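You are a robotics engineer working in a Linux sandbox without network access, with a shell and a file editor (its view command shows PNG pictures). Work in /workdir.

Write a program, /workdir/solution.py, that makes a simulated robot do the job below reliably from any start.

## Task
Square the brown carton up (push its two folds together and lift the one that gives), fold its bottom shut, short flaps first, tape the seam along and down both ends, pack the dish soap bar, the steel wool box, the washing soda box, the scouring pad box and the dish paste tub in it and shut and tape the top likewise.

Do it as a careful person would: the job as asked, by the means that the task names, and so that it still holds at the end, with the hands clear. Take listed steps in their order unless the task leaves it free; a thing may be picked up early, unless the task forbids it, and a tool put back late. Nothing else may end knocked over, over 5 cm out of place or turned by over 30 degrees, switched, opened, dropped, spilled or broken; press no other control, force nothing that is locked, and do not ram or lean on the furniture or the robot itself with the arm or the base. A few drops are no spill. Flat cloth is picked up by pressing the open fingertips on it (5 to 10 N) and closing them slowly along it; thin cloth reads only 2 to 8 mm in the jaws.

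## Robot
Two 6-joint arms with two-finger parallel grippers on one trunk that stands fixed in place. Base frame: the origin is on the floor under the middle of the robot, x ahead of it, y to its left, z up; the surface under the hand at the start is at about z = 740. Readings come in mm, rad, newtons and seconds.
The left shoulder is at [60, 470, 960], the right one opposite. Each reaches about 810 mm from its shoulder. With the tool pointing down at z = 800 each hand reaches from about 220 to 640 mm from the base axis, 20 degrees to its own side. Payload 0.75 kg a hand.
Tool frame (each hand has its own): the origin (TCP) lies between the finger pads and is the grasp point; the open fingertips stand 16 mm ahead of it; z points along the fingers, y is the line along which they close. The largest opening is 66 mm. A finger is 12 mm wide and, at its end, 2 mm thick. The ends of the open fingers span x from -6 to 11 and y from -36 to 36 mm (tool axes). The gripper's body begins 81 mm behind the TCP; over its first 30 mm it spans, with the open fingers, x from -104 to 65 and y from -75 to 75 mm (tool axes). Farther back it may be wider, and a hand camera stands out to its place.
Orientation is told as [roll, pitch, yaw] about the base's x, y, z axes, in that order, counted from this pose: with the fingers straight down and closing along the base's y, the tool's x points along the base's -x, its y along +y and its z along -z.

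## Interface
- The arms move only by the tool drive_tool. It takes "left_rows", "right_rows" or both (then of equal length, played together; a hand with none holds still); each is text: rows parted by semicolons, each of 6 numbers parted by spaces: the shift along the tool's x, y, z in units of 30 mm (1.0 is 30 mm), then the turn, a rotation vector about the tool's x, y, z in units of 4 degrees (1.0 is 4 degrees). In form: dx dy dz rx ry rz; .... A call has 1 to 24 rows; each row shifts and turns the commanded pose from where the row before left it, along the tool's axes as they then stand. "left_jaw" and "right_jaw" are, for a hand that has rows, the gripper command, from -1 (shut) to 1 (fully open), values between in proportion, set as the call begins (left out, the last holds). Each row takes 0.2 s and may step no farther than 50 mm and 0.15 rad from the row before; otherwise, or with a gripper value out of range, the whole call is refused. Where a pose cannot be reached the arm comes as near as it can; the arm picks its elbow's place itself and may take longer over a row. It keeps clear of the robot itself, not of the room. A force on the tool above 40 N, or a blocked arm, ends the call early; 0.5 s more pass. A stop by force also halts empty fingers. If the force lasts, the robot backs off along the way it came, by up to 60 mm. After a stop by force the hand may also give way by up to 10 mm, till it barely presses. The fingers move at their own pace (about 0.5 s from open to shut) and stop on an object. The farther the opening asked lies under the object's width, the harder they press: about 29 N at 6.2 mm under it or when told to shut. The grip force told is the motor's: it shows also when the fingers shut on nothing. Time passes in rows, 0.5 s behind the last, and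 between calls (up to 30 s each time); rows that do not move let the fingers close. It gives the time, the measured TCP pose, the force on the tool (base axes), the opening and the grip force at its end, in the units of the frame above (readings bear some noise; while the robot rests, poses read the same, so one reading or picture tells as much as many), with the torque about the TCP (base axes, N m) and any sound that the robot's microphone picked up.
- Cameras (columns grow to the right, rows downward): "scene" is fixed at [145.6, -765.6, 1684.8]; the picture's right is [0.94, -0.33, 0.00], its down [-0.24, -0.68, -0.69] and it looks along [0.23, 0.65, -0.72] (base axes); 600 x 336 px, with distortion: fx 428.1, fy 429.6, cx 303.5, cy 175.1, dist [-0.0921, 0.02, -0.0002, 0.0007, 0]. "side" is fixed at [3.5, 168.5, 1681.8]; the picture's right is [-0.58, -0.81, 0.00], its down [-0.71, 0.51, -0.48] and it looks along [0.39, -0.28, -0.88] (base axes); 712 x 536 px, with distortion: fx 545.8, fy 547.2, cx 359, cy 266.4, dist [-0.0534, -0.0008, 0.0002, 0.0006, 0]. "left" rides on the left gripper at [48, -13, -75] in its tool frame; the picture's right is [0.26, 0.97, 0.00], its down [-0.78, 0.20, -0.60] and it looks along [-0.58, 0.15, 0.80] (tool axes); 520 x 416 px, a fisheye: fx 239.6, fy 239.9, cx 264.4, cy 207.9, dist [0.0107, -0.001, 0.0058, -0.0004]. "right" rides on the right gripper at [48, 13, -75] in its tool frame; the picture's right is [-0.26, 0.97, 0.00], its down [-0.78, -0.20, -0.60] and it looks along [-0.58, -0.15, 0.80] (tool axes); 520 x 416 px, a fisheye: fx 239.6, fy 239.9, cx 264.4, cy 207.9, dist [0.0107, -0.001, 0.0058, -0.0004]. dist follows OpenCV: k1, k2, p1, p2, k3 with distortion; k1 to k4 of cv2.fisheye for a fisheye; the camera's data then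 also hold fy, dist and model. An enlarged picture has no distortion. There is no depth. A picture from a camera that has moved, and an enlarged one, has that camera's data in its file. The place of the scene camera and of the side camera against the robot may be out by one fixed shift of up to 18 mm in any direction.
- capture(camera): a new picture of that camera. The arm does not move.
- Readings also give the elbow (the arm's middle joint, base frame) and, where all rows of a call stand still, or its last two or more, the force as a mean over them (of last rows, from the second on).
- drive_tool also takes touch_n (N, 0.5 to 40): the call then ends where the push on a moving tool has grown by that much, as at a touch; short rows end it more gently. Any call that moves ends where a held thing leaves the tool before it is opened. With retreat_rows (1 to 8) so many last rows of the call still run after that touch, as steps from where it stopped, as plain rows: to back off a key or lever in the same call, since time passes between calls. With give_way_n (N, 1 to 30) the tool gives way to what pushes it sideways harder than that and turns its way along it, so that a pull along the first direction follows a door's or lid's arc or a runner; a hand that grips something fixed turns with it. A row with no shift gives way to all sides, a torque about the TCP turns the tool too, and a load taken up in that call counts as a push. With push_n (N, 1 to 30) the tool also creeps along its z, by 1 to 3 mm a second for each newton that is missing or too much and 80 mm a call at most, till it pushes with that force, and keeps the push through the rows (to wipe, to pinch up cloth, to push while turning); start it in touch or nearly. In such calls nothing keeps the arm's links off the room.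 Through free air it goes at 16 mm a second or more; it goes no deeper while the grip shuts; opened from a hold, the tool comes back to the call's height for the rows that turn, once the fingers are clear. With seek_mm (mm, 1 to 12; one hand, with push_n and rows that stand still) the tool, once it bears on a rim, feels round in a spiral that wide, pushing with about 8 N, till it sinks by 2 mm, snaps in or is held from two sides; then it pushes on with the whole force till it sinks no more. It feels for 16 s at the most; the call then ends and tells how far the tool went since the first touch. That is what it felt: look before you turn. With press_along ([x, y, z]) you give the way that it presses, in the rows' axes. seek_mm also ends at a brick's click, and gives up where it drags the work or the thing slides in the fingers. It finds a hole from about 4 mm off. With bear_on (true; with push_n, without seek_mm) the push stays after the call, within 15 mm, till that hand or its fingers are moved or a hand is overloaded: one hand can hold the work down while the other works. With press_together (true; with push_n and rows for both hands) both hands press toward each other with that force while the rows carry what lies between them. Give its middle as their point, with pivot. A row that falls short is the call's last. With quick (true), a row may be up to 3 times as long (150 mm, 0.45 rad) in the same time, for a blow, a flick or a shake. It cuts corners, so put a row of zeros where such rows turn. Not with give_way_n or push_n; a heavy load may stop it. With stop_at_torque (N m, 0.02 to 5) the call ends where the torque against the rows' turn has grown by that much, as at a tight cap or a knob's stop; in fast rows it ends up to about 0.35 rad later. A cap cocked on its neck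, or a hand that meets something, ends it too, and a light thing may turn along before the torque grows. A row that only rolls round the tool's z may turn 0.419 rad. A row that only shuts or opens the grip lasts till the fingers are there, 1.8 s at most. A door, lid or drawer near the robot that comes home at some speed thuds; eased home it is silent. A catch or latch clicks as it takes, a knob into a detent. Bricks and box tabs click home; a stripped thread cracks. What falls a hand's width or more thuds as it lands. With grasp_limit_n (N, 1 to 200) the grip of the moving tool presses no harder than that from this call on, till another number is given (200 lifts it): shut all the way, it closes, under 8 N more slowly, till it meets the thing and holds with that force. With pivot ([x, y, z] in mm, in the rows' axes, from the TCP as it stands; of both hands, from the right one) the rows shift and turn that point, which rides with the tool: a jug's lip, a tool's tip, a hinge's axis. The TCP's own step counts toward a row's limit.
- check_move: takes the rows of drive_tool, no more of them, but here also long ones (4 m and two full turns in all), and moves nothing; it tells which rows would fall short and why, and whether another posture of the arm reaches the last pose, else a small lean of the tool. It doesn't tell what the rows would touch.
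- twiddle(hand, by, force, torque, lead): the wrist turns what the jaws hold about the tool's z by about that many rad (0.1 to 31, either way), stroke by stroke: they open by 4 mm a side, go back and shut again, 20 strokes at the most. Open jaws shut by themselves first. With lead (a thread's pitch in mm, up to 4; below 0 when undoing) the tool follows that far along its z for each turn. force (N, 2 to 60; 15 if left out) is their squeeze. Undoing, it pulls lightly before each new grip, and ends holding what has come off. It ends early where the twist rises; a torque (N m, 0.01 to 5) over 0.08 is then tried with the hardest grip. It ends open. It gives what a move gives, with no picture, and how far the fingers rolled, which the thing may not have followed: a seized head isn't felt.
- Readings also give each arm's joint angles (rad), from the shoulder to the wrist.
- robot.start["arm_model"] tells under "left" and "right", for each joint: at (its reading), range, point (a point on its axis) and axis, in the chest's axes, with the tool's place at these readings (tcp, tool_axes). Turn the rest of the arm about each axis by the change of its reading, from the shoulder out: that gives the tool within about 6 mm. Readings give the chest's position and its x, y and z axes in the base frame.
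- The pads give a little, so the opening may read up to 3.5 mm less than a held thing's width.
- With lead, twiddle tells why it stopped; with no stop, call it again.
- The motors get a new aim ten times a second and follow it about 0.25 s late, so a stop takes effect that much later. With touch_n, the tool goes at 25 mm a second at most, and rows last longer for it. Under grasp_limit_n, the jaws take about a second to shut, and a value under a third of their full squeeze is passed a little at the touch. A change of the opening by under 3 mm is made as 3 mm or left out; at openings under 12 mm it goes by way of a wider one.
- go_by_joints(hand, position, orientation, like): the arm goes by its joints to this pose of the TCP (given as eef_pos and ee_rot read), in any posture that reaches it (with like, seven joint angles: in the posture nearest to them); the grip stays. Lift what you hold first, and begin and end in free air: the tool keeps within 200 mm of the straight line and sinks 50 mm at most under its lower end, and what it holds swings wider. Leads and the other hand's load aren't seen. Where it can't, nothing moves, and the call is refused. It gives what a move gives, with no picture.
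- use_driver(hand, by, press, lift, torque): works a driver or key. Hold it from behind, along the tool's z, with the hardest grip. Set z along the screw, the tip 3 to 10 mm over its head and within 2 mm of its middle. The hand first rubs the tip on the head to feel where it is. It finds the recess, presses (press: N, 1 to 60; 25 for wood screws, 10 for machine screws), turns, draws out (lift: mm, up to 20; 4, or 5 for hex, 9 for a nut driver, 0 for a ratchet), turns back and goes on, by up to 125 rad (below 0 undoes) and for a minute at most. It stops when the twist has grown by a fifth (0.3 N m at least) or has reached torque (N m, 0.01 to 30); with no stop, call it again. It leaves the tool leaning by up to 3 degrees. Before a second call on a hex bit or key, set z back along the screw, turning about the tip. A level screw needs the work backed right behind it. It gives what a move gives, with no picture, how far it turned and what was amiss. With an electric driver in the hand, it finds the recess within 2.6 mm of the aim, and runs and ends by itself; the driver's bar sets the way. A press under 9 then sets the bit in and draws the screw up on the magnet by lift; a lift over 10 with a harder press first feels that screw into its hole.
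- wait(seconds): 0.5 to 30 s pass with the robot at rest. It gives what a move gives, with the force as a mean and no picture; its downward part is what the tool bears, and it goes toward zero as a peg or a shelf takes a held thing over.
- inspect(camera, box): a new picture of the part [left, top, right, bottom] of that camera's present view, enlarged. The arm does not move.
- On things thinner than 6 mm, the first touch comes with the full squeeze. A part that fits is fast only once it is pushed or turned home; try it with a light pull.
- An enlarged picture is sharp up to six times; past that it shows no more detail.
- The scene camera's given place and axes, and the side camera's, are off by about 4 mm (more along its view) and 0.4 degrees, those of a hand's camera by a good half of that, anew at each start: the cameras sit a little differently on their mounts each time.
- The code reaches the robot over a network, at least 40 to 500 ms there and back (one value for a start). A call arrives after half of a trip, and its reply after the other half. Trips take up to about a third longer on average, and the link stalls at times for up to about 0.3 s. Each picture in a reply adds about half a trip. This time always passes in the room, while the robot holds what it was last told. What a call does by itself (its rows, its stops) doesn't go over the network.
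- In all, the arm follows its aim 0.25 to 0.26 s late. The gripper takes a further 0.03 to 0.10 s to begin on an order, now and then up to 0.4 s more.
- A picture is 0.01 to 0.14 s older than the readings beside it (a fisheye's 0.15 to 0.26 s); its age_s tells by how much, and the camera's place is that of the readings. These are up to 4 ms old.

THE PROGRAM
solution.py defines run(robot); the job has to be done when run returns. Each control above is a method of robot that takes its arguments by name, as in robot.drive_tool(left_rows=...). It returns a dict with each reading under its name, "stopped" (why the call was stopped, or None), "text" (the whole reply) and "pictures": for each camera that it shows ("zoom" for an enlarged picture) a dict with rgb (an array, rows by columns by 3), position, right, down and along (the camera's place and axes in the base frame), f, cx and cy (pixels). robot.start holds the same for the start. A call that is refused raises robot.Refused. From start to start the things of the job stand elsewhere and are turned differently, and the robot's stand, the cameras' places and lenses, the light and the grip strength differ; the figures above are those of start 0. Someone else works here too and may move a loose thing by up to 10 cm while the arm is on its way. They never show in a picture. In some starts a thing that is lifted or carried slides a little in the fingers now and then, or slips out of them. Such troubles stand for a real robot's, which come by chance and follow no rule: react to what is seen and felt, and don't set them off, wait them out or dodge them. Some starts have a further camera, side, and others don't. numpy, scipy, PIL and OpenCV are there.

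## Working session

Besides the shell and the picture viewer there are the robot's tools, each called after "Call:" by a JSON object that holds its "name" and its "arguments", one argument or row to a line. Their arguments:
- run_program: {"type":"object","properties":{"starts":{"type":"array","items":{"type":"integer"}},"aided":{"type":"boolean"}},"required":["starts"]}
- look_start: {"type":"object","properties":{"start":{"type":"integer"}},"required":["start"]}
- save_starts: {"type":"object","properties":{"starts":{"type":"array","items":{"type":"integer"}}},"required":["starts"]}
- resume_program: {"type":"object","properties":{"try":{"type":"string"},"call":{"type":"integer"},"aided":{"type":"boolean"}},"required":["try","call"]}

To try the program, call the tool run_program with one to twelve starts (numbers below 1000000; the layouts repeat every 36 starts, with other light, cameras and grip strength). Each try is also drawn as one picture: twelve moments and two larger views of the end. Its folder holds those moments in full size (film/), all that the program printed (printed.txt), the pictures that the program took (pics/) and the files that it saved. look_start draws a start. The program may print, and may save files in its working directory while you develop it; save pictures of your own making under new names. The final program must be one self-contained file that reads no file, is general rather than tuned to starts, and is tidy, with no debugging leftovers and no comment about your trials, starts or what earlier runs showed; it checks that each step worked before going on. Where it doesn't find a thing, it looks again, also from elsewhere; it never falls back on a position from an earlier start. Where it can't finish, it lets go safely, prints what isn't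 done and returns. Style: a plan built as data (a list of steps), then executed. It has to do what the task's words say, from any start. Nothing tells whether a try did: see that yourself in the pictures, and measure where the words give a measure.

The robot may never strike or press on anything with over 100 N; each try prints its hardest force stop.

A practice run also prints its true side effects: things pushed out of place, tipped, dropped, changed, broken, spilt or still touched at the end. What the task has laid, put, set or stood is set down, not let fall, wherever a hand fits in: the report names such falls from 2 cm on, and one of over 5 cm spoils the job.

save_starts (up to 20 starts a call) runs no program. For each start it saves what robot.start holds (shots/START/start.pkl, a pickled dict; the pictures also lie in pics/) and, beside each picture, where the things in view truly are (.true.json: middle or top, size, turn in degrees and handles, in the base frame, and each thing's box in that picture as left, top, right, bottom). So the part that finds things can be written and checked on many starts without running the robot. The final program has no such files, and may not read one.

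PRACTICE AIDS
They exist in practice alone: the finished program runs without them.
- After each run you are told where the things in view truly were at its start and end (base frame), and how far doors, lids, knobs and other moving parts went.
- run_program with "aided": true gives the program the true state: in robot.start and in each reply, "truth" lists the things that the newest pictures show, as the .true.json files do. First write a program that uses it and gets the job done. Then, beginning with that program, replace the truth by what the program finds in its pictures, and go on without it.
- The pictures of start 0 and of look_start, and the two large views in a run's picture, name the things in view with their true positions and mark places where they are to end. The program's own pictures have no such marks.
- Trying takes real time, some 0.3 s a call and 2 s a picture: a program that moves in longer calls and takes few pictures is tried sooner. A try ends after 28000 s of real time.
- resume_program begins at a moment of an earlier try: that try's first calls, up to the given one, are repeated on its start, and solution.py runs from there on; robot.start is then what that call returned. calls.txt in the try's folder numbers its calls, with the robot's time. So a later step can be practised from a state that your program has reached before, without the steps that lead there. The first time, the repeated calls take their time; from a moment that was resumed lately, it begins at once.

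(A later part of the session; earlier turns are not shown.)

```bash
cd /workdir && cat src/m_job.py
```

```text
# ---------------------------------------------------------------- the carton
# The carton is a Spot headed along its seam, toward its left end; its across points to the near side.

PLUS_EDGE, MINUS_EDGE = vec(9, 0, 16), vec(-3, 0, 16)  # the two corners of a fingertip
HOLD_DOWN = 14                                         # N; a fingertip that presses much harder digs into the board
TAPING_YAW = 137                                       # at this heading the right arm can follow the whole seam


class Job:
    """What is known about the table as the work goes on."""

    def __init__(self, robot):
        self.rig = Rig(robot)
        self.eyes = Eyes(self.rig)
        self.box = self.hinge = self.gun = self.gun_home = self.held = None
        self.flaps = UPRIGHT
        self.goods = {}

    def beside_goods(self, yaw, gap, nearest, x=None):
        """A place for the carton that leaves the gap to the goods on the table."""
        spot = Spot(vec(x or max(345, self.eyes.table_near + 92), nearest), yaw)
        corners = np.concatenate([np.zeros((0, 3))] + [corners_of(solids(good.shape(), at)) for good, at in self.goods.items()])
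        while (abs(spot.local(corners)[:, :2]) < vec(HALF_LENGTH, HALF_WIDTH) + gap).all(1).any():
            spot = Spot(spot.centre + 3 * Y, yaw)
        return spot

    def station(self, yaw):
        return Spot(self.beside_goods(TAPING_YAW, 18, 35).centre, yaw)

    def see_box(self, guess, flaps, hands=HANDS):
        self.box, self.flaps = self.eyes.standing(guess, self.hinge, flaps, hands)

    def lane(self):
        """The carton's seam, headed the way the tape is laid; its across points to the far side."""
        return Spot(self.box.centre, self.box.yaw - 180)

    def note(self, tag, **where):
        pass


def survey(job):
    job.box, job.gun = job.eyes.survey()
    job.gun_home = job.gun
    job.goods = job.eyes.goods(GOODS, solids(lying_carton(2), job.box) + solids(gun_bulk(), job.gun))
    job.rig.park()


def slide_box(job, goal, top, newtons):
    """Slide the carton to the goal under a fingertip of each hand."""
    rig, start = job.rig, job.box

    def press(share, lift, force=0):
        def stage(side):
            here, ahead = (start.toward(goal, part).at(side * 88, 0, top + lift) for part in (share, share + 0.1))
            drag = 0.35 * capped(ahead - here, 1) * (share > 0)
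            out = start.toward(goal, 0.5).at(side * 88, 0, 0) - at_height(rig.arms[HANDS[side < 0]].shoulder, 0)
            near = np.interp(np.linalg.norm(out), [380, 500], [1, 0])
            return way(here, pointing(side * (35 * near - 50), 60 + 22 * near), force * (drag - Z))
        return stage

    rig.both(press(0, 120), press(0, 25), jaws={"left": 0, "right": 0})
    rig.both(press(0, 2), press(0, -2, newtons), step=10, hold=1)
    rig.both(*[press(share, -2, newtons) for share in np.linspace(0.1, 1, 6)], step=10, hold=2)
    rig.both(press(1, 10), press(1, 60), step=20)


def line_up(job):
    """Bring the flat carton to where both hands can get at its folds."""
    goal = Spot(vec(408, job.eyes.table_left - 202), 90)
    for _ in range(4):
        if job.box.near(goal, 8, 3):
            return
        slide_box(job, goal, TABLE + 10, 8)
        job.box = job.eyes.flat_carton(goal)
    raise Trouble("the flat carton could not be lined up")


def leaning(flat, degrees):
    return tool_frame(flat.along * sin(degrees) - Z * cos(degrees), flat.across)


def at_left_fold(flat, s, lift=0, lean=22):
    return way(flat.at(s, 0, TABLE + 12 * sin(lean) - 3 + lift), leaning(flat, -lean), point=PLUS_EDGE)


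def at_right_fold(flat, s, lift=0):
    return way(flat.at(s, 0, TABLE + 12 * sin(26) - 3 + lift), leaning(flat, 26), point=MINUS_EDGE)


def left_fold(angle):
    """The carton is made to slide to the right as it opens, to leave the left hand room."""
    return 167 - 60 * np.clip((angle - 15) / 70, 0, 1)


def raised(flat, angle, down=0, squeeze=0):
    """Waypoints of both hands with the short walls at that angle."""
    foot = flat.at(left_fold(angle), 0, TABLE + 3.5)
    corner = foot - (200 + 142 * cos(angle)) * flat.along + 142 * sin(angle) * Z
    bite = np.interp(angle, [15, 45, 90], [12, 8, 5]) + squeeze
    return (at_left_fold(flat, left_fold(angle) - bite, 0, np.interp(angle, [35, 75], [22, 42])),
            way(corner + bite * unit(foot - corner) - down * Z, leaning(flat, np.interp(angle, [35, 90], [26, 35])), point=MINUS_EDGE))


def raise_walls(rig, flat, fold, squeeze):
    """Push the two folds together and lift the right one till the walls stand square. Tells whether they do."""
    def follow(angles):
        rig.move(*zip(*[raised(flat, angle, np.interp(angle, [70, 88], [0, 18]), np.interp(angle, [20, 36], [squeeze, 0]))
                        for angle in angles if angle > fold]), step=8)

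    outside = raised(flat, fold, 0, -28) if fold > 12 else (at_left_fold(flat, 180), at_right_fold(flat, -178))
    above = [[shifted(waypoint, 160 * Z), shifted(waypoint, 60 * Z)] for waypoint in outside]
    rig.move(*above, jaws={"left": 50, "right": 50})
    rig.move(*zip(outside), step=10, hold=1)
    if fold <= 12:
        rig.move([at_left_fold(flat, 160 - squeeze), at_left_fold(flat, 156 - squeeze), at_left_fold(flat, 153 - squeeze)],
                 [at_right_fold(flat, squeeze - 163), at_right_fold(flat, squeeze - 159, 20), at_right_fold(flat, squeeze - 154, 32)],
                 step=4, hold=1)
        follow((20, 28, 36))
        if np.linalg.norm(rig.tip("left") - rig.tip("right")) > 338:
            rig.move([at_left_fold(flat, 163), outside[0], above[0][1]], [at_right_fold(flat, -163), outside[1], above[1][1]], step=10)
            return False
        fold = 36
    follow((20, 28, 36, 44, 52, 60, 68, 76, 82, 88))
    rig.go("right", raised(flat, 90, 30)[1], step=8)
    return rig.lag("right")[2] > 15


def bend_creases(rig, flat):
    """While the right hand holds the carton square, the left takes over and bends it past square, so that it stays."""
    def on_top(angle, down):
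        return way(flat.at(-47 - 140 * cos(angle), 0, TABLE + 7 + 140 * sin(angle) - down), leaning(flat, -28), point=MINUS_EDGE)

    foot, corner = rig.aim("left"), raised(flat, 94)[1]
    rig.go("left", shifted(foot, 40 * flat.along + 15 * Z), shifted(foot, 150 * flat.along + 100 * Z), step=15)
    rig.go("left", way(flat.at(240, 0, 960), leaning(flat, -28)), on_top(96, -60), on_top(96, -10))
    rig.go("left", on_top(96, 22), step=8)
    rig.go("right", shifted(corner, -12 * Z), shifted(corner, 25 * Z - 15 * flat.along), step=8)
    rig.go("right", shifted(corner, 110 * Z - 160 * flat.along))
    rig.go("left", *[on_top(*stage) for stage in ((100, 22), (110, 20), (116, 18), (124, 14), (132, 11), (138, 10))], step=6)
    rig.wait(12)
    rig.go("left", *[on_top(*stage) for stage in ((130, 4), (120, 2), (110, 0), (100, -4), (94, -10), (100, -30))], step=8)
    rig.go("left", on_top(120, -110))


def square_up(job):
    fold = 0
    for squeeze in (4, 8, 11, 6):
        if fold <= 12:
            line_up(job)
        flat = job.box if fold <= 12 else Spot(job.box.at(103 + 70 * cos(fold) - left_fold(fold), 0, 0), job.box.yaw)
        opened = raise_walls(job.rig, flat, fold, squeeze)
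        job.note("up")
        if opened:
            bend_creases(job.rig, flat)
        else:
            job.rig.move(*[[shifted(job.rig.aim(hand), 40 * side * flat.along + 60 * Z)] for hand, side in SIDES.items()], step=15)
        job.box, fold = job.eyes.tube(flat, (90, 65, 40, 2) if opened else (2, 20, 40))
        if fold > 80:
            return
    raise Trouble("the carton could not be squared up")


def stand_bottom_up(job):
    """Pinch the upper bottom flap of the lying tube, and swing it up till the tube stands."""
    rig, start, goal = job.rig, job.box, job.station(90)
    aside = np.clip(60 - start.centre[1], -40, 20)

    def pinching(share, lift=0, back=0):
        spot, rolled = start.toward(goal, share), 90 * share
        swung = turn(spot.along, rolled)
        middle = spot.at(0, 0, TABLE + HALF_WIDTH * cos(rolled) + HALF_HEIGHT * sin(rolled) + lift)
        dip = 20 * (1 - share)
        R = swung @ tool_frame(heading(spot.yaw - 118) * cos(dip) - Z * sin(dip), Z)
        return way(middle + swung @ (aside * spot.along + 96 * spot.across + 71.75 * Z) - back * R[:, 2], R)

    rig.go("left", shifted(pinching(0, 0, 50), 110 * Z), pinching(0, 0, 45), jaw=36)
    rig.settle("left")
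    rig.go("left", pinching(0), step=10)
    rig.settle("left")
    rig.grip("left", 0)
    job.note("pinched")
    rig.go("left", pinching(0, 18), *[pinching(share, 18) for share in np.linspace(0.1, 1, 10)], step=14, spin=5)
    rig.go("left", pinching(1, 4), pinching(1, -4), step=6, hold=1)
    rig.grip("left", 36)
    rig.go("left", pinching(1, 50, 15), step=15)
    job.hinge = ON_FLAPS
    job.see_box(goal, UPRIGHT)


def on_flap(hinge, out, R, angle, reach, bite=0, newtons=0):
    """A waypoint with the fingertips on the outside of a flap at that angle, that far from its hinge."""
    normal = out * cos(angle) + Z * sin(angle)
    return way(hinge + reach * (Z * cos(angle) - out * sin(angle)) + (3 - bite) * normal, R, -newtons * normal)


def on_short_flap(job, side, angle, bite=0, newtons=0, reach=36, t=0):
    out, lean = side * job.box.along, np.interp(angle, [60, 120], [25, 10])
    return on_flap(job.box.at(side * 101.75, t, job.hinge - BOARD), out,
                   tool_frame(-Z * cos(lean) - out * sin(lean), job.box.along), angle, reach, bite, newtons)


def push_short_flaps_level(job, t=0):
    def pushing(angle, bite=0, newtons=0, reach=36):
        return lambda side: on_short_flap(job, side, angle, bite, newtons, reach, t)

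    job.rig.both(pushing(0, -30, reach=110), pushing(0, -15), jaws={"left": 0, "right": 0})
    job.rig.settle(*HANDS)
    job.rig.both(pushing(0), pushing(15, 0, 3), *[pushing(angle, 0, 4) for angle in (30, 45, 60, 75, 90)], step=8, hold=1)


def fold_short_flaps(job):
    """Push both short flaps well past level, so that they spring back only to level."""
    def pushing(angle, bite=0, newtons=0):
        return lambda side: on_short_flap(job, side, angle, bite, newtons)

    push_short_flaps_level(job)
    job.rig.both(*[pushing(angle, 0, 4) for angle in (105, 120, 135)], pushing(140, 4, 10), step=8, hold=1)
    job.note("over")
    job.rig.wait(12)
    job.rig.both(*[pushing(angle, -4) for angle in (120, 100, 80)], pushing(70, -90), step=12)
    job.see_box(job.box, (0, 89, 0, 89))


def fold_short_flaps_on_goods(job):
    """Only the left flap has room to go past level; the right one is held down till the near long flap traps it."""
    rig, box = job.rig, job.box

    def near_flap(angle, bite=0, newtons=0, reach=54):
        return on_flap(box.at(60, 71.75, job.hinge), box.across, pointing(box.yaw - 180, 55), angle, reach, bite, newtons)

    push_short_flaps_level(job, -25)
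    rig.go("right", on_short_flap(job, -1, 102, 2, 18, t=-25), step=8, hold=1)
    rig.go("left", *[on_short_flap(job, 1, angle, 0, 4, t=-25) for angle in (105, 120, 135)],
           on_short_flap(job, 1, 142, 3, 8, t=-25), step=8, hold=1)
    job.note("over")
    rig.wait(12)
    rig.go("left", *[on_short_flap(job, 1, angle, -4, t=-25) for angle in (120, 100, 80)],
           on_short_flap(job, 1, 70, -100, t=-25), step=12)
    rig.go("left", near_flap(0, -30, reach=115), near_flap(0, -18))
    rig.settle("left")
    job.note("behind")
    rig.go("left", near_flap(0), *[near_flap(angle, 0, 6) for angle in (15, 30, 45, 60, 75, 88)], step=8, hold=1)
    job.note("trapped")
    rig.wait(6)
    rig.move([near_flap(60, -8), near_flap(45, -80)],
             [on_short_flap(job, -1, 80, -4, t=-25), on_short_flap(job, -1, 70, -100, t=-25)], step=15)
    job.see_box(box, (0, 88, 50, 88))


def take_far_flap(job, goal):
    """The left hand pinches the far long flap and takes the carton to the goal by it."""
    rig, start = job.rig, job.box

    def pinching(share, z):
        spot = start.toward(goal, share)
        return way(spot.at(30, -71.75, job.hinge + z), tool_frame(-0.45 * spot.along - Z, -spot.across))

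    rig.go("left", pinching(0, 95), jaw=36)
    rig.settle("left")
    rig.go("left", pinching(0, 40), step=15)
    rig.settle("left")
    rig.grip("left", 0)
    rig.go("left", *[pinching(share, 41) for share in np.linspace(0.1, 1, 10)], step=14, hold=1)
    rig.settle("left")
    job.box = goal
    job.note("turned")


def let_flap_go(job):
    p, R, _ = job.rig.aim("left")
    job.rig.go("left", (p, R, NO_PUSH), jaw=36, hold=2)
    job.rig.shift("left", -65 * R[:, 2])


def bring_box(job, goal):
    for _ in range(3):
        if job.box.near(goal, 14, 6):
            return
        take_far_flap(job, goal)
        let_flap_go(job)
        job.see_box(goal, job.flaps)
    raise Trouble("the carton could not be put in place")


def on_lid(job, s, t, lift, newtons=0, slant=72):
    lane = job.lane()
    return way(lane.at(s, t, job.hinge + lift), on_edge(lane.yaw - slant, 45, -1), -newtons * Z)


def hold_lid(job, slant):
    """The left hand, holding both long flaps down, swivels on its fingertip."""
    job.rig.go("left", on_lid(job, 55, -9, 2, HOLD_DOWN, slant), step=8, spin=4, hold=1)


def fold_long_flaps(job):
    """Turn the carton for taping and fold its long flaps. The left hand ends up holding both down."""
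    rig = job.rig

    def pushing(hand, angle, bite=0, newtons=0, reach=54):
        lane, side = job.lane(), SIDES[hand]
        R = on_lid(job, 0, 0, 0)[1] if hand == "left" else pointing(lane.yaw + 90, 45)
        return on_flap(lane.at(11 + 41 * side, side * 71.75, job.hinge), side * lane.across, R, angle, reach, bite, newtons)

    def fold(hand, start):
        rig.go(hand, pushing(hand, 0, -35, reach=110), pushing(hand, start, -15), jaw=0)
        rig.settle(hand)
        rig.go(hand, pushing(hand, start), *[pushing(hand, angle, 0, 7) for angle in np.arange(start + 12, 80, 13)],
               pushing(hand, 90, 0, HOLD_DOWN + 2), step=7, hold=1)
        job.note(hand + " folded")

    near = job.flaps[2]
    take_far_flap(job, job.station(TAPING_YAW))
    p, R, _ = rig.aim("left")
    rig.go("left", way(p + R @ TIP - 3 * Z, R, -10 * Z), hold=1)
    fold("right", max(0, near - 10))
    job.box = Spot(job.box.centre + job.box.across * (rig.lag("left") @ job.box.across), job.box.yaw)
    let_flap_go(job)
    job.see_box(job.box, (0, 90, 90, 90), ["left"])
    fold("left", 0)
    rig.go("left", on_lid(job, 53, 17, 7), on_lid(job, 55, -9, 9), on_lid(job, 55, -9, 2, HOLD_DOWN), step=8, hold=1)
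    rig.go("right", pushing("right", 90, -14), pushing("right", 60, -90), step=15)
    hold_lid(job, 45)
    job.note("held")
    job.see_box(job.box, SHUT, ["right"])
    if min(job.flaps[0], job.flaps[2]) < 72:
        raise Trouble("the long flaps did not go down")


def turn_over(job):
    """Squeeze the end walls between the fingertips, lift the carton and roll it half a turn."""
    rig = job.rig
    for _ in range(3):
        if job.box.near(job.station(90), 25, 12):
            break
        slide_box(job, job.station(90), ON_FLAPS + BOARD, 6)
        job.see_box(job.station(90), SHUT)
    start, goal = job.box, job.beside_goods(90, 18, 10)

    def squeezing(share, lift, gap=-2, newtons=10):
        spot = start.toward(goal, share)

        def stage(side):
            R = on_edge(spot.yaw, 30)
            if side > 0:
                R = pointing(spot.yaw - 180, 0) @ about_z(np.radians(90 + 180 * share))
            return way(spot.at(side * (HALF_LENGTH + gap), 0, 828 + lift), R, -side * newtons * spot.along)
        return stage

    rig.both(squeezing(0, 130, 40, 0), squeezing(0, 0, 15, 0), jaws={"left": 50, "right": 0})
    rig.settle(*HANDS)
    rig.both(squeezing(0, 0, 2, 0), squeezing(0, 0), step=5, hold=1)
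    job.note("squeezed")
    rig.both(squeezing(0, 40), step=10)
    job.note("lifted")
    rig.both(*[squeezing(share, 40) for share in np.linspace(0.1, 0.5, 5)], hold=1)
    job.note("half")
    rig.both(*[squeezing(share, 40) for share in np.linspace(0.6, 1, 5)], hold=3)
    job.note("rolled")
    rig.both(squeezing(1, 8), squeezing(1, -2), step=6, hold=1)
    job.note("set")
    rig.both(squeezing(1, 0, 10, 0), squeezing(1, 20, 40, 0), squeezing(1, 150, 60, 0), step=20)
    job.hinge = ON_BOTTOM
    job.see_box(goal, UPRIGHT)
```

```bash
cd /workdir && cat src/n_gun.py src/o_pack.py src/z_plan.py
```

```text
# ---------------------------------------------------------------- the tape gun

END_GRIP, MID_GRIP = -165, -113                        # places along the handle


def on_handle(gun, s, dip, lift=0):
    return way(gun.at(s, HANDLE_SIDE, 768 + lift), pointing(gun.yaw, dip))


def see_gun(job, guess, hand="right"):
    job.gun = job.eyes.gun(guess, hand, job.hinge + 110 if job.hinge else 860)


def drag(rig, hand, touch, slide, R, newtons):
    """Press a fingertip on a thing's top and slide the thing over the table."""
    back = 110 * Z - 60 * unit(at_height(R[:, 2], 0))
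    rig.go(hand, way(touch + back, R), way(touch + 25 * Z, R), jaw=0)
    rig.settle(hand)
    rig.go(hand, way(touch + 3 * Z, R), way(touch - 2 * Z, R, -newtons * Z), step=6, hold=1)
    rig.go(hand, way(touch - 2 * Z + slide, R, newtons * (0.5 * unit(slide) - Z)), step=6, hold=1)
    rig.go(hand, way(touch + slide + 20 * Z, R), way(touch + slide + back, R), step=20)


def drag_gun(job, goal):
    """The left hand drags the gun by its hub, if it reaches that far."""
    arm, slide = job.rig.arms["left"], goal.centre - job.gun.centre
    offset = max((at_height(gun.centre - arm.shoulder, 0) for gun in (job.gun, goal)), key=np.linalg.norm)
    touch = job.gun.at(0, 0, 797) - unit(offset) * np.clip(np.linalg.norm(offset) - 730, 0, 28)
    R = on_edge(bearing(offset), 46)
    if not all(arm.reaches(way(place, R), 588) for place in (touch, touch + slide)):
        return False
    job.rig.park("right")
    drag(job.rig, "left", touch, slide, R, 7)
    see_gun(job, goal, "left")
    job.rig.park("left")
    return True


def draw_gun_nearer(job):
    """Where the right hand cannot get round the handle, the left drags the gun toward it."""
    def beyond(gun):
        return np.hypot(*(gun.at(HANDLE_END, HANDLE_SIDE, 0) - job.rig.arms["right"].shoulder)[:2]) - 705

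    for _ in range(3):
        goal = job.gun
        while beyond(goal) > 0:
            goal = Spot(goal.centre - (vec(4, 1, 0) if goal.centre[0] > 610 else 4 * Y), goal.yaw)
        if beyond(job.gun) < 15 or not drag_gun(job, goal):
            return


def swing_handle(job, yaw):
    """Hook a finger round the end of the handle and swing the gun about its roll."""
    rig, gun, side = job.rig, job.gun, np.sign(job.gun.yaw - yaw)

    def hooked(angle, slack=0, lift=0):
        corner = Spot(gun.centre, angle).at(HANDLE_END, HANDLE_SIDE - 10 * side, 772 + lift)
        for ease in np.linspace(0, 1, 11):
            azimuth, dip = min(angle, 62) - 24 * ease, 48 - 16 * ease
            if side < 0:
                azimuth = min(angle, 70) - 20 * ease
            waypoint = way(corner + 12 * heading(azimuth if side > 0 else angle) + side * (31 - slack) * heading(azimuth + 90),
                           pointing(azimuth, dip))
            if rig.arms["right"].reaches(waypoint, 572 + 16 * ease):
                break
        return waypoint

    rig.go("right", shifted(hooked(gun.yaw, 10), vec(-40, -40, 110)), hooked(gun.yaw, 10, 35), jaw=66)
    rig.settle("right")
    rig.go("right", hooked(gun.yaw, 10), step=10)
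    rig.go("right", *[hooked(angle) for angle in np.linspace(gun.yaw, yaw, 6)], step=8, hold=1)
    job.note("swung", at=gun.at(-60, 0, 780))
    rig.go("right", hooked(yaw, 15), shifted(hooked(yaw, 15), vec(-25, -25, 90)), step=20)
    see_gun(job, Spot(gun.centre, yaw))


def take_handle(job, s, dip):
    rig, gun = job.rig, job.gun
    rig.go("right", shifted(on_handle(gun, s, dip), 130 * Z - 50 * gun.along), on_handle(gun, s, dip, 35), jaw=56)
    rig.settle("right")
    rig.go("right", on_handle(gun, s, dip), step=10)
    rig.settle("right")
    rig.grip("right", 0)
    job.note("gripped", at=gun.at(-60, 0, 780))


def let_handle_go(job):
    p, R, _ = job.rig.aim("right")
    job.rig.go("right", (p, R, NO_PUSH), jaw=56, hold=2)
    job.rig.go("right", (p + 45 * Z - 15 * R[:, 2], R, NO_PUSH), (p + 120 * Z - 60 * R[:, 2], R, NO_PUSH), step=20)


def handle_dip(job, gun, s):
    """The steepest dip at which the right hand reaches that place on the handle, if any."""
    return next((dip for dip in range(48, 35, -2) if job.rig.arms["right"].reaches(on_handle(gun, s, dip), 580)), None)


def slide_gun(job, goal):
    """Take the gun by the end of its handle and slide it over the table."""
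    start = job.gun
    take_handle(job, END_GRIP, handle_dip(job, start, END_GRIP))
    stages = [start.toward(goal, share) for share in np.linspace(0.25, 1, 4)]
    job.rig.go("right", *[on_handle(gun, END_GRIP, handle_dip(job, gun, END_GRIP) or 36, 2) for gun in stages],
               step=8, spin=3, hold=1)
    let_handle_go(job)
    see_gun(job, goal)


def lay_gun_ready(job):
    """Bring the gun to lie so that the right hand can take the middle of its handle."""
    arm = job.rig.arms["right"]
    see_gun(job, job.gun)
    for _ in range(6):
        gun = job.gun
        if gun.yaw < 72 and arm.reaches(on_handle(gun, MID_GRIP, 47), 562):
            return
        if gun.yaw < 72 and handle_dip(job, gun, END_GRIP):
            while not arm.reaches(on_handle(gun, MID_GRIP, 47), 550):
                gun = Spot(gun.at(-4, 0, 0), gun.yaw)
            slide_gun(job, gun)
        else:
            swing_handle(job, min(62, gun.yaw - 8))
    raise Trouble("the tape gun could not be brought within reach")


def make_gun_ready(job):
    lay_gun_ready(job)
    job.rig.park()


def take_gun(job):
    """Lift the gun by its handle and let it swing plumb between the fingers."""
    rig = job.rig
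    lay_gun_ready(job)
    take_handle(job, MID_GRIP, 47)
    gun, hanging = job.gun, job.lane().at(215, -90, 1075)
    pivot = gun.local(rig.tip("right", TIP - 3 * Z))
    rig.go("right", *[way(gun.at(MID_GRIP - back, HANDLE_SIDE, z), pointing(gun.yaw, dip), carried * Z)
                      for back, z, dip, carried in ((12, 790, 47, 3), (45, 880, 46, 3), (85, 1000, 42, 5), (105, 1050, 38, 5))],
           way(hanging, pointing(job.box.yaw - 90, 28 if job.hinge == ON_FLAPS else 35), 5 * Z), step=10, spin=3, hold=3)
    rig.grip("right", 0, grasp_limit_n=14)
    hold_lid(job, 72)
    rig.grip("right", 0, grasp_limit_n=200)
    R = rig.pose("right")[1]
    down = unit(R.T @ -Z * [1, 0, 1])
    axes = np.c_[down, Y, np.cross(down, Y)]
    job.held = job.eyes.held_gun(TIP - 3 * Z - axes @ vec(pivot[0], HANDLE_SIDE, pivot[2]), axes)
    job.note("plumb", at=hanging - 100 * Z)


def rolling(job, s, z, lean, forward=0, up=0, t=0):
    """A waypoint with the held gun's roller on the lane, the handle leaning forward and the roller pushing so."""
    lane, (origin, axes) = job.lane(), job.held
    along = -Z * cos(lean) - lane.along * sin(lean)
    R = np.c_[along, np.cross(lane.across, along), lane.across] @ axes.T
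    p, R, push = way(lane.at(s, t, job.hinge + z), R, forward * lane.along + (up + 1) * Z, origin + axes @ ROLLER)
    return p, R, push + wrench(R, origin + axes @ GUN_WEIGHT_AT, 5 * Z)


def tape_seam(job):
    """Roll the gun up the near end wall, along the seam and down the far end wall, and tear the tape off."""
    rig = job.rig

    def roll(*stages, step=5):
        """Tells how many rips of unrolling tape were heard."""
        rig.sounds = ""
        rig.go("right", *[rolling(job, *stage) for stage in stages], step=step, spin=3, hold=2)
        job.note("roll %d %d" % stages[-1][:2], at=job.lane().at(stages[-1][0], 0, job.hinge + 50), size=400)
        return rig.sounds.count("rip")

    def along_wall(end, lean, first, last):
        for newtons in (6, 8, 10):
            pressed = end * (120 - 2 * newtons)
            rips = roll((end * 132, first, lean), (end * 120, first, lean), (pressed, first, lean, -end * newtons), step=7)
            if rips + roll((pressed, last, lean, -end * newtons, -2 * end)):
                return

    roll((150, 35, 15, 0, 0, -70), (-40, 35, 22, 0, 0, -60), (-140, 25, 25), step=15)
    along_wall(-1, 25, -58, -15)
    roll((-112, 0, 25, 4, 2), (-110, 11, 25, 2), (-98, 15, 23, 2, -4), (-85, 14, 20, 2, -7), step=4)
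    roll((-30, 14, 12, 2, -7))
    rig.go("left", on_lid(job, 55, -9, 12), on_lid(job, 45, 48, 12), on_lid(job, 45, 50, 2, HOLD_DOWN), step=10, hold=1)
    roll((30, 14, 25, 2, -7), (85, 14, 40, 2, -7), (108, 14, 45, 2, -5), step=6)
    roll((132, 12, 62))
    along_wall(1, 82, -10, -58)
    roll((150, -50, 55), (215, -20, 20), step=8)
    rig.go("left", on_lid(job, 45, 50, 20), on_lid(job, 20, 110, 90), step=20)
    rig.park("left")
    job.flaps = SHUT


def lay_gun_down(job):
    """Stand the gun on its roller and let it lean over till it lies where it was taken."""
    rig, gun = job.rig, job.gun
    origin, axes = job.held
    length = np.linalg.norm((origin + axes @ ROLLER - TIP) * [1, 0, 1])
    hang = np.degrees(np.arctan2(axes[2, 0], axes[0, 0]))

    def lowering(ahead, height, dip, carried):
        return way(gun.at(MID_GRIP + ahead, HANDLE_SIDE, height), pointing(gun.yaw, dip), carried * Z)

    def propped(tilt):
        return TABLE + 10 + length * cos(tilt) + 25 * sin(tilt)

    rig.go("right", lowering(-20, TABLE + length + 70, hang, 5), lowering(35, TABLE + length + 45, hang - 22, 5), step=12, spin=3)
    job.note("tilted", at=gun.at(-20, 0, 850))
    rig.go("right", lowering(45, propped(24), hang - 20, 4), step=6, spin=3, hold=1)
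    job.note("standing", at=gun.at(-20, 0, 850))
    rig.go("right", lowering(0, propped(42), 10, 3), step=6, spin=3, hold=1)
    job.note("leaning", at=gun.at(-20, 0, 850))
    rig.go("right", lowering(0, 850, 28, 3), lowering(0, 800, 42, 3), lowering(0, 768, 47, 1), step=7, spin=3, hold=2)
    job.note("lying", at=gun.at(-20, 0, 800))
    let_handle_go(job)
    job.held = None
    see_gun(job, gun)


def check_tape(job):
    job.see_box(job.box, SHUT)
    views = job.eyes.from_aside(HANDS) + job.eyes.look("right", job.box.at(-60, 0, job.hinge), ((-45, 48, 280),), job.hinge + 60)
    job.rig.park()
    job.eyes.tape_on(views, job.box, job.hinge)


def put_gun_back(job):
    """Slide and swing the lying gun back to where it was found."""
    home = job.gun_home
    for _ in range(3):
        gun = job.gun
        back = Spot(home.centre, gun.yaw)
        goal = next((gun.toward(back, share) for share in np.linspace(1, 0, 11)
                     if handle_dip(job, gun.toward(back, share), END_GRIP)), gun)
        if gun.yaw < 75 and not gun.near(goal, 15, 90):
            slide_gun(job, goal)
        if abs(job.gun.yaw - home.yaw) > 10:
            swing_handle(job, home.yaw)
        if not job.gun.near(home, 25, 90):
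            drag_gun(job, Spot(home.centre, job.gun.yaw))
        if job.gun.near(home, 28, 14):
            return job.rig.park()
    raise Trouble("the tape gun is not quite back in its place")


# ---------------------------------------------------------------- the goods
# The hand fits into the carton only near its middle, leaning back, with its fingers closing along the seam.

FLOOR = TABLE + 2 * BOARD
CARRY_HEIGHT = 962


def grip_point(good):
    """How far beyond the middle of a good, and how far below its top, the fingers take it."""
    return (0, 14) if good.is_round else (good.size[0] / 2 - 14, 10)


def taking(good, spot, azimuth, lift=0):
    ahead, down = grip_point(good)
    return way(at_height(spot.centre, TABLE + good.size[2] - down + lift) + ahead * heading(azimuth),
               pointing(azimuth, 70 if good.is_round else 58))


def in_box(box, s, t, z, dip):
    return way(box.at(s, -t, z), pointing(box.yaw - 90, dip))


def place_for_packing(job):
    """Turn the carton so that the right hand reaches into it over a long wall."""
    bring_box(job, job.beside_goods(180, 40, 0, max(310, job.eyes.table_near + 76)))


def pick(job, good):
    """Take one of the goods off the table, drawing it nearer first if need be."""
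    rig, arm = job.rig, job.rig.arms["right"]
    for _ in range(6):
        others = solids(standing_carton(job.hinge, UPRIGHT), job.box) + solids(gun_bulk(), job.gun)
        others += [solid for other, spot in job.goods.items() if other is not good for solid in solids(other.shape(), spot)]
        spot = job.eyes.good(good, job.goods[good], others) if good in job.goods else None
        if not spot:
            job.goods.update(job.eyes.goods([good], others, 960))
            continue
        job.goods[good] = spot
        outward = bearing(spot.centre - arm.shoulder)
        azimuth = outward if good.is_round else outward + wrap(spot.yaw - outward - 10, 180) + 10
        nearer = next(mm for mm in range(0, 400, 5) if arm.reaches(shifted(taking(good, spot, azimuth, 30), -mm * heading(outward)), 578))
        if nearer:
            slide, top = -(nearer + 15) * heading(outward), at_height(spot.centre, TABLE + good.size[2] + 2)
            drag(rig, "right", top, slide, on_edge(outward, 48), 4)
            job.goods[good] = Spot(spot.centre + slide, spot.yaw)
            continue
        back = -45 * heading(outward)
        rig.go("right", shifted(taking(good, spot, azimuth, 100), back), taking(good, spot, azimuth, 25), jaw=66)
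        rig.settle("right")
        rig.go("right", taking(good, spot, azimuth), step=8)
        rig.settle("right")
        rig.grip("right", 0)
        job.note("taken", at=spot.at(0, 0, 800))
        if abs(rig.opening("right") - good.size[1] + 1.5) < 5:
            rig.go("right", taking(good, spot, azimuth, 45), shifted(taking(good, spot, azimuth, 120), back), step=15)
            del job.goods[good]
            return
        rig.grip("right", 66)
        rig.go("right", shifted(taking(good, spot, azimuth, 100), back))
    raise Trouble(f"the {good.name} could not be picked up")


def pack(job, good, s, below=None, end=0):
    """Set one of the goods down at s along the seam, on the floor or on another, and push it to an end (1 left, -1 right)."""
    rig = job.rig
    pick(job, good)
    job.see_box(job.box, job.flaps, ["left"])
    box, top = job.box, FLOOR + good.size[2] + (below.size[2] if below else 0)
    z = top - grip_point(good)[1]
    t, dip, entry = (31, 73, 76) if good.is_round else (46, 61, 68)
    outside, inside = in_box(box, s, -130, CARRY_HEIGHT, dip), in_box(box, s, t - 28, CARRY_HEIGHT, dip)
    rig.go("right", outside, inside, step=22, spin=6)
    rig.go("right", in_box(box, s, t - 24, 915, dip + 2), in_box(box, s, t - 6, 885, entry - 2), step=15, spin=4)
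    rig.settle("right")
    job.note("over box")
    rig.go("right", in_box(box, s, t - 4, 850, entry), in_box(box, s, t, z + 15, dip), in_box(box, s, t, z, dip), step=8, spin=3, hold=1)
    job.note("down")
    rig.grip("right", min(66, good.size[1] + 12))
    if end:
        behind, ahead = s - end * (good.size[1] / 2 + 10), end * (97 - good.size[1] - 37)
        rig.go("right", in_box(box, s, t, top + 10, dip), step=10, hold=1)
        rig.go("right", in_box(box, behind, t, top + 10, dip), jaw=0, step=10, hold=2)
        rig.go("right", in_box(box, behind, t, z + 2, dip), step=8, hold=1)
        job.note("behind")
        for share in (0.33, 0.67, 1):
            rig.go("right", in_box(box, behind + share * (ahead - behind), t, z + 2, dip), jaw=66 * share, step=5)
        job.note("pushed")
        s = ahead - 5 * end
    rig.go("right", in_box(box, s, t, z + 25, dip), in_box(box, s, t - 4, 860, entry), step=12)
    rig.go("right", in_box(box, s, t - 24, 915, dip + 2), in_box(box, s, t - 50, 950, dip), outside)


def place_for_closing(job):
    job.see_box(job.box, job.flaps)
    bring_box(job, Spot(vec(375, 10), 90))


# ---------------------------------------------------------------- the plan

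PLAN = [
    ("look the table over", survey),
    ("line the flat carton up", line_up),
    ("draw the tape gun nearer", draw_gun_nearer),
    ("square the carton up", square_up),
    ("stand it bottom up", stand_bottom_up),
    ("fold the short bottom flaps", fold_short_flaps),
    ("lay the tape gun ready", make_gun_ready),
    ("fold the long bottom flaps", fold_long_flaps),
    ("take the tape gun", take_gun),
    ("tape the bottom", tape_seam),
    ("lay the tape gun down", lay_gun_down),
    ("check the tape", check_tape),
    ("turn the carton over", turn_over),
    ("place it for packing", place_for_packing),
    ("pack the dish soap bar", pack, SOAP, 17, None, 1),
    ("pack the washing soda box", pack, SODA, -17, None, -1),
    ("pack the steel wool box", pack, WOOL, -10),
    ("pack the scouring pad box", pack, PADS, -17, WOOL, -1),
    ("pack the dish paste tub", pack, TUB, -5, WOOL),
    ("place the carton for closing", place_for_closing),
    ("fold the short top flaps", fold_short_flaps_on_goods),
    ("fold the long top flaps", fold_long_flaps),
    ("take the tape gun again", take_gun),
    ("tape the top", tape_seam),
    ("lay the tape gun down again", lay_gun_down),
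    ("check the tape again", check_tape),
    ("put the tape gun back", put_gun_back),
]
```

```bash
cd /workdir && cat src/g_eyes.py devtail.py build.py
```

```text
# ---------------------------------------------------------------- eyes
# A stance is where a camera looks from: azimuth off the arm's own line, dip, distance and roll.

ALL_ROUND = ((-38, 58, 360), (-10, 62, 340, 75), (0, 68, 380), (38, 58, 360), (0, 62, 340, -75), (0, 55, 240))
WORK_AREA, GUN_AREA, GOODS_AREA = vec(420, 40, 745), vec(660, 40, 770), vec(500, -200, 760)


class Eyes:
    """Finds things with the cameras on the hands."""

    def __init__(self, rig):
        self.rig = rig
        self.tints = {hand: [] for hand in HANDS}
        self.table_near = self.table_left = None

    def picture(self, hand):
        view = View(self.rig.arms[hand], self.rig.angles(hand), self.rig.call("capture", camera=hand)["pictures"][hand])
        tint, brightness = view.table_colour() or (None, 180)
        if tint is not None:
            self.tints[hand].append(tint)
        view.balance(np.median(self.tints[hand] or [TABLE_TINT], axis=0), brightness)
        return view

    def look(self, hand, target, stances, above=860):
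        """Pictures of the target from as near the stances as the arm allows, the fingers above that height."""
        arm, views = self.rig.arms[hand], []
        for azimuth, dip, distance, *roll in stances:
            for dipped in sorted(range(30, 80, 3), key=lambda other: abs(other - dip)):
                waypoint = looking(hand, target, bearing(target - arm.shoulder) + SIDES[hand] * azimuth, dipped,
                                   max(distance, (above + 100 - target[2]) / sin(dipped)), *roll)
                if arm.reaches(waypoint, 560):
                    self.rig.go(hand, waypoint, jaw=66, step=40, spin=8, hold=2)
                    views.append(self.picture(hand))
                    break
        return views

    def from_aside(self, hands):
        self.rig.park(*hands)
        return [self.picture(hand) for hand in hands]

    def survey(self):
        """Look at the flat carton and the gun from many sides, to learn how the arms truly stand. Gives both."""
        arms = self.rig.arms
        for target in (WORK_AREA, WORK_AREA + 40 * X, WORK_AREA + 50 * Y):
            views = self.from_aside(HANDS)
            for hand in HANDS:
                views += self.look(hand, target, ALL_ROUND) + self.look(hand, GUN_AREA, ((25, 45, 250), (0, 50, 330)))
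                self.rig.park(hand)
            flat = search(views[2:6:2], lying_carton(2), "card", vec(*target[:2], 90), 180, range(-45, 46, 9), 20)[0]
            (flat,), _ = calibrate(views, arms, [(lying_carton(2), "card", flat)], rough=True)
            gun = search(views, lying_gun(), "red", vec(*GUN_AREA[:2], 90), 220, (-20, -10, 0, 10, 20), 10)[0]
            poses, agreeing = calibrate(views, arms, [(lying_carton(2), "card", flat), (lying_gun(), "red", gun)], rough=False)
            self.table_left = table_edge(views, Y, np.arange(100, 480, 2.0), np.arange(290, 620, 10))
            self.table_near = -table_edge(views, -X, np.arange(-340, -180, 2.0), np.arange(-450, 150, 10))
            self.note("survey", views, flat, gun, poses, agreeing, self.table_near, self.table_left)
            if agreeing > 0.65:
                return [Spot(pose[:2], pose[2]) for pose in poses]
        raise Trouble("the flat carton and the tape gun were not found")

    def fit(self, name, views, model, colours, guess, spreads, span, turns):
        """Fit a model to the views; its first three values are its pose. Gives nothing if it does not fit."""
        pose, step = guess[:3], max(7, span / 7)
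        for reach, angles in ((span, turns), (1.5 * step, turns / 3)):
            pose = search(views, model(*guess[3:]), colours, pose, reach, np.linspace(-angles, angles, 7), step)[0]
            step = 5
        values, share, count = refine(views, lambda values: placed(model(*values[3:]), values[:3]), colours,
                                      np.r_[pose, guess[3:]], np.r_[20, 20, 10, spreads])
        self.note(name, views, values, share, count)
        return (Spot(values[:2], values[2]), values[3:]) if share > 0.65 and count > 40 else None

    def find(self, name, views, hands, above, model, colours, guess, variants=((),), spreads=()):
        """Find a thing near the guess in the views; failing that farther off, and then from elsewhere."""
        for stances in ((), ((20, 55, 330), (-25, 62, 340))):
            for hand in hands if stances else ():
                views = views[:len(views) * (hand != hands[0])] + self.look(hand, guess.at(0, 0, 790), stances, above)
                self.rig.park(hand)
            for span, turns in ((35, 9), (130, 30)):
                for variant in variants:
                    found = self.fit(name, views, model, colours, vec(*guess.centre[:2], guess.yaw, *variant), spreads, span, turns)
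                    if found:
                        return found
        raise Trouble(f"the {name} was not found")

    def flat_carton(self, guess):
        return self.find("flat carton", self.from_aside(HANDS), HANDS, 860, lambda: lying_carton(2), "card", guess)[0]

    def tube(self, guess, folds):
        """The lying carton, and the angle between its walls, which is expected near one of the folds."""
        spot, (fold,) = self.find("lying carton", self.from_aside(HANDS), HANDS, 950, lying_carton, "card", guess,
                                  [[fold] for fold in folds], [15])
        return spot, fold

    def standing(self, guess, hinge, flaps, hands=HANDS):
        """The standing carton, and the angles of its upper flaps."""
        return self.find("standing carton", self.from_aside(hands), hands, hinge + 115,
                         lambda *angles: standing_carton(hinge, angles), "card", guess, [flaps], [10] * 4)

    def tape_on(self, views, box, hinge):
        """The shares of the left end, the seam and the right end that show tape, which is more orange than the card beside it."""
        faces = [(side * box.along, [box.at(side * HALF_LENGTH, 0, hinge - down) for down in (12, 28, 44)]) for side in (1, -1)]
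        faces.insert(1, (Z, [box.at(s, 0, hinge + BOARD) for s in range(-90, 91, 20)]))
        shares = []
        for normal, points in faces:
            rows = np.array(points)[:, None] + np.outer([0, -45, 45], box.across)
            tints = [view.shades_at(rows) @ vec(1, -1, 0) for view in views if unit(view.eye - points[1]) @ normal > 0.3]
            contrast = np.ma.masked_invalid([tint[:, 0] - np.fmin(tint[:, 1], tint[:, 2]) for tint in tints] + [np.nan * rows[:, 0, 0]])
            shares.append(np.mean(np.ma.median(contrast, axis=0).filled(0) > 0.3))
            self.note("tape", views, contrast.filled(-9))
        return shares

    def gun(self, guess, hand, above):
        views = self.look(hand, guess.at(-50, 0, 775), ((-10, 55, 300),), above)
        return self.find("tape gun", views, [hand], above, lying_gun, "red", guess)[0]

    def held_gun(self, origin, axes):
        """How the gun sits in the right hand, from a guess: a point of the gun is at origin + axes @ point."""
        views = [self.picture(hand) for hand in HANDS]
        p, R = self.rig.pose("right")

        def seated(values):
            spin = rot_exp(values[:3])
            return TIP + spin @ (origin - TIP) + values[3:], spin @ axes

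        def model(values):
            at, turned = seated(values)
            return [p + (at + prism @ turned.T) @ R.T for prism in lying_gun()]

        fits = [refine(views, model, "red", vec(0, swing, 0, 0, 0, 0), vec(0.03, 0.15, 0.03, 8, 2, 8))
                for swing in (0, -0.08, 0.08, -0.2, 0.2)]
        values, share, count = max(fits, key=lambda fit: fit[2])
        self.note("held gun", views, values, share, count, p + R @ (seated(values)[0] + seated(values)[1] @ ROLLER))
        return seated(values)

    def goods(self, wanted, others, above=860):
        """Where the wanted goods lie, among the other solids."""
        found = {}
        for stances in (((0, 70, 300), (-40, 55, 280)), ((30, 60, 280), (-15, 50, 250))):
            views = sum((self.look("right", GOODS_AREA + x * X, stances, above) for x in (-130, 120)), [])
            for good in wanted:
                if good not in found:
                    known = [solid for other, pose in found.items() for solid in placed(other.shape(), pose)]
                    pose, score = spot_good(views, good, GOODS_AREA, 280, others + known)
                    self.note(good.name, views, pose, score)
                    if score > 0.58:
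                        found[good] = pose
            if len(found) == len(wanted):
                break
        return {good: Spot(pose[:2], pose[2]) for good, pose in found.items()}

    def good(self, good, guess, others):
        """Look closely at one of the goods; gives nothing if it is not near the guess."""
        views = []
        for stance in ((-25, 58, 220), (-50, 50, 260), (10, 60, 260)):
            views += self.look("right", guess.at(0, 0, 770), [stance], 880)
            for span in (30, 120) if views else ():
                pose, score = spot_good(views, good, guess.centre, span, others)
                self.note(good.name, views, pose, score)
                if score > 0.58:
                    return Spot(pose[:2], pose[2])

    def note(self, tag, views, *facts):
        pass


# ================================================================ DEV TAIL
import pickle, json, glob, traceback
np.set_printoptions(precision=1, suppress=True, linewidth=200)
import sys; sys.path.insert(0, '/workdir')
import builtins
def print(*a, loud=False, **k):
    with open('log.txt', 'a') as f: builtins.print(*a, file=f, **k)
    if loud: builtins.print(*a, **k)
CAL20 = {'left': np.radians([-.9, .5, -.5, 2.2, -.3, -3.4]), 'right': np.radians([.3, .1, 0, -.5, -.3, .2])}
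_call = Rig.call
def call(s, name, **k):
    try:
        r = _call(s, name, **k)
    except s.robot.Refused as e:
        print('  REFUSED', name, e); raise
    s.n = getattr(s, 'n', 0) + 1
    if r.get('truth'): s.truth = r['truth']; TRUTHS.append((s.n, r['truth']))
    ex = [l for l in r['text'].split('\n') if not l.startswith(('t:', 'left_', 'right_', 'chest', 'left joints', 'right joints', 'truth', 'stops so far')) and 'of its own' not in l and l != 'taken' and l.strip()]
    if ex: print(f'  [{s.n}]', ' | '.join(ex)[:400])
    return r
Rig.call = call
_play = Rig.play
def play(s, rows, jaws, options):
    for h, rs in rows.items():
        a = s.arms[h]; Q = np.array([a.aim_q] + [r[1] for r in rs]); far = max(a.stretch(*r[0][:2]) for r in rs); room = min(a.room(q) for q in Q[1:]); m = abs(Q[1:, 4]).min(); dq = abs(np.diff(Q, axis=0)).max()
        near = min(np.hypot(*(r[0][0] - a.hand * r[0][1][:, 2] - a.shoulder)[:2]) for r in rs)
        if near < 200 or far > 585 or room < 0.03 or m < 0.15 or dq > 0.45: print(f'  IKWARN #{getattr(s,"n",0)+1} {h} near {near:.0f} far {far:.0f} room {room:.2f} q4 {m:.2f} dq {dq:.2f}', np.round(min(Q[1:], key=a.room), 2).tolist())
    return _play(s, rows, jaws, options)
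Rig.play = play
def _proj(c, P):
    import lib; return lib.project(c, P)
def zoomat(rig, cam, P, size, name=None):
    cam = cam if cam in rig.cams else 'scene'
    c = rig.cams[cam]; uv = _proj(c, np.array([P]))[0]; d = (np.array(P) - c['position']) @ c['along']; H, W = c['rgb'].shape[:2]
    w = min(W, max(size * c['f'] / d, W / 6)); h = w * H / W; x = np.clip(uv[0] - w / 2, 0, W - w); y = np.clip(uv[1] - h / 2, 0, H - h)
    r = rig.call('inspect', camera=cam, box=[int(v) for v in (x, y, x + w, y + h)]); cv2.imwrite(f'{rig.n:03d}_{name or cam}.png', r['pictures']['zoom']['rgb'][:, :, ::-1])
    return {t['name'].replace('brown carton ', ''): t for t in r.get('truth') or []}
def angles_of(T):
    nm = lambda n: ''.join({'left': 'L', 'right': 'R', 'front': 'F', 'back': 'K', 'top': 't', 'bottom': 'b', 'wall': 'w', 'flap': ''}[w] for w in n.split())
    return ' '.join(f"{nm(n)}={t['now']:.0f}" for n, t in sorted(T.items(), key=lambda x: x[0].split()[-2:][0] * ('flap' in x[0]) + x[0]) if 'now' in t and (abs(t['now']) > 2.5) and not ('wall' in n and (n != 'left wall' or 86 < t['now'] < 92)))
def true_box(T):
    c = lambda n: np.array(T[n]['centre']) if n in T else None
    F, K, L, R = c('brown carton'), c('back wall'), c('left wall'), c('right wall')
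    if L is not None and R is not None: mid = (L + R) / 2
    elif F is not None and K is not None: mid = (F + K) / 2
    else: return None
    yaw = T['brown carton']['yaw'] if 'brown carton' in T else bearing(L - R)
    return mid, (yaw - 45) % 180 + 45
def goods_of(T, b):
    out = []
    for g in GOODS:
        if g.name in T and b:
            t = T[g.name]; l = Spot(b[0], b[1]).local(np.array(t['centre']))
            if abs(l[0]) < 130 and abs(l[1]) < 100: out.append(f"{g.name.split()[1]}{np.int32(l.round())} y{wrap(t['yaw'] - b[1] - 90, 180):.0f} t{t.get('tilt')}")
    return out
def note(job, tag, size=560, at=None, cam=None):
    rig = job.rig
    if not NOTES or getattr(job, 'step', 99) < NOTEFROM: return
    T = zoomat(rig, cam or DEVCAM, job.box.at(0, 0, 850) if at is None else at, size, 'n_' + tag.replace(' ', '_')); b = true_box(T); tl = T.get('brown carton', {}).get('tilt')
    print(f'#{rig.n} {tag}:', *[f"{h[0]}{rig.tip(h)} d{rig.pose(h)[0]-rig.aim(h)[0]} F{rig.force(h).round()}" for h in HANDS if np.linalg.norm(rig.aim(h)[0] - PARKED[h][0]) > 1], angles_of(T), *([f'box{b[0]} {b[1]:.0f}' + (f' tilt{tl}' if tl not in (90, None) else '')] if b else []), *(goods_of(T, b) if 13 < getattr(job, 'step', 0) < 22 else []))
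    if job.held and tag.startswith('roll '):
        lane = job.lane(); L = lambda v: np.array([v @ lane.along, v @ lane.across, v[2]]); p, R = rig.pose('right'); o, A = job.held; u = R @ A[:, 0]
        print(f'      rigid{lane.local(p+R@(o+A@ROLLER))-job.hinge*Z} lean {np.degrees(np.arctan2(-u@lane.along,-u[2])):.0f} F{L(rig.force("right"))} M{L(np.array(rig.now["right_moment"]))*100} w{rig.opening("right")}')
    return T
Job.note = note
def eyenote(s, tag, views, *facts):
    print(f'   eyes #{s.rig.n} {tag}:', *[np.round(f, 2).tolist() for f in facts])
    if SAVE:
        for v in views:
            if not hasattr(v, 'saved'): v.saved = len(VIEWS); VIEWS.append(dict(hand=v.arm.name, angles=v.angles, pic=v.lens, table=v.table, errors=v.arm.errors))
        FINDS.append((tag, s.rig.n, [v.saved for v in views], facts)); pickle.dump(dict(views=VIEWS, finds=FINDS, truth=TRUTHS, start=s.rig.begin), open('seen.pkl', 'wb'))
Eyes.note = eyenote
VIEWS, FINDS, TRUTHS, SAVE = [], [], [], True
def dump(job, index):
    rig = job.rig
    pickle.dump(dict(index=index, job={k: v for k, v in job.__dict__.items() if k not in ('rig', 'eyes')}, rig={k: v for k, v in rig.__dict__.items() if k not in ('robot',)},
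                     eyes={k: v for k, v in job.eyes.__dict__.items() if k != 'rig'}), open(f'state_{rig.n}.pkl', 'wb'))
class _U(pickle.Unpickler):
    def find_class(s, m, n): return globals()[n] if n in globals() and isinstance(globals()[n], type) and not m.startswith('numpy') else super().find_class(m, n)
import types
_m = types.ModuleType('devsol'); sys.modules['devsol'] = _m
for _n, _c in list(globals().items()):
    if isinstance(_c, type) and _c.__module__ == Rig.__module__ and _c is not Rig: _c.__module__ = 'devsol'; setattr(_m, _n, _c)
def run(robot):
    first = 0
    if RESUME:
        st = _U(open(RESUME, 'rb')).load(); first = st['index']
        job = Job.__new__(Job); job.rig = Rig.__new__(Rig); job.eyes = Eyes.__new__(Eyes)
        job.__dict__.update(st['job']); job.rig.__dict__.update(st['rig']); job.eyes.__dict__.update(st['eyes']); job.rig.robot = robot; job.eyes.rig = job.rig
        job.goods = {next(g for g in GOODS if g.name == k.name): v for k, v in job.goods.items()}
        if 'left_eef_pos' in robot.start: job.rig.now = robot.start
    else:
        job = Job(robot); job.rig.n = 0; job.rig.cams = dict(robot.start['pictures']); job.rig.begin = {k: v for k, v in robot.start.items() if k != 'pictures'}
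    if FIRST is not None: first = FIRST
    if EXTRA: return exec(open(EXTRA).read(), dict(globals(), job=job, rig=job.rig))
    for index, (label, action, *arguments) in enumerate(PLAN):
        if index < first: continue
        if index > UNTIL: break
        job.step = index
        try:
            action(job, *arguments)
        except Trouble as e:
            print('TROUBLE in', index, label, ':', e, loud=True); break
        except Exception:
            print(traceback.format_exc(), loud=True); break
        dump(job, index + 1); print(f'== {index} {label} done at call {job.rig.n} t={job.rig.now["t"]:.0f}')
import sys,glob,argparse
ap=argparse.ArgumentParser(); ap.add_argument('mode',nargs='?',default='dev'); ap.add_argument('-r'); ap.add_argument('-u',type=int,default=99); ap.add_argument('-f',type=int); ap.add_argument('-t',action='store_true'); ap.add_argument('-q',action='store_true'); ap.add_argument('-x'); ap.add_argument('-n',type=int,default=0); ap.add_argument('-c',default='side')
a=ap.parse_args()
s=''.join(open(f).read() for f in sorted(glob.glob('/workdir/src/*.py')))
if a.mode=='dev':
    r=None
    if a.r: t,c=a.r.split(':'); r=glob.glob(f'/workdir/runs/{t}*/state_{c}.pkl')[0]
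    s+=f'\nRESUME={r!r}; UNTIL={a.u}; FIRST={a.f}; TRUTH={a.t}; NOTES={not a.q}; NOTEFROM={a.n}; EXTRA={a.x!r}; DEVCAM={a.c!r}\n'+open('/workdir/devtail.py').read()
else:
    import re
    s=re.sub(r'\n *(self|job)\.note\(.*\)(?=\n)','',s); s=re.sub(r'\n    def note\(self.*\n        pass\n','',s)
open('/workdir/solution.py','w').write(s); compile(s,'solution.py','exec'); print(len(s.split('\n')),'lines')
```

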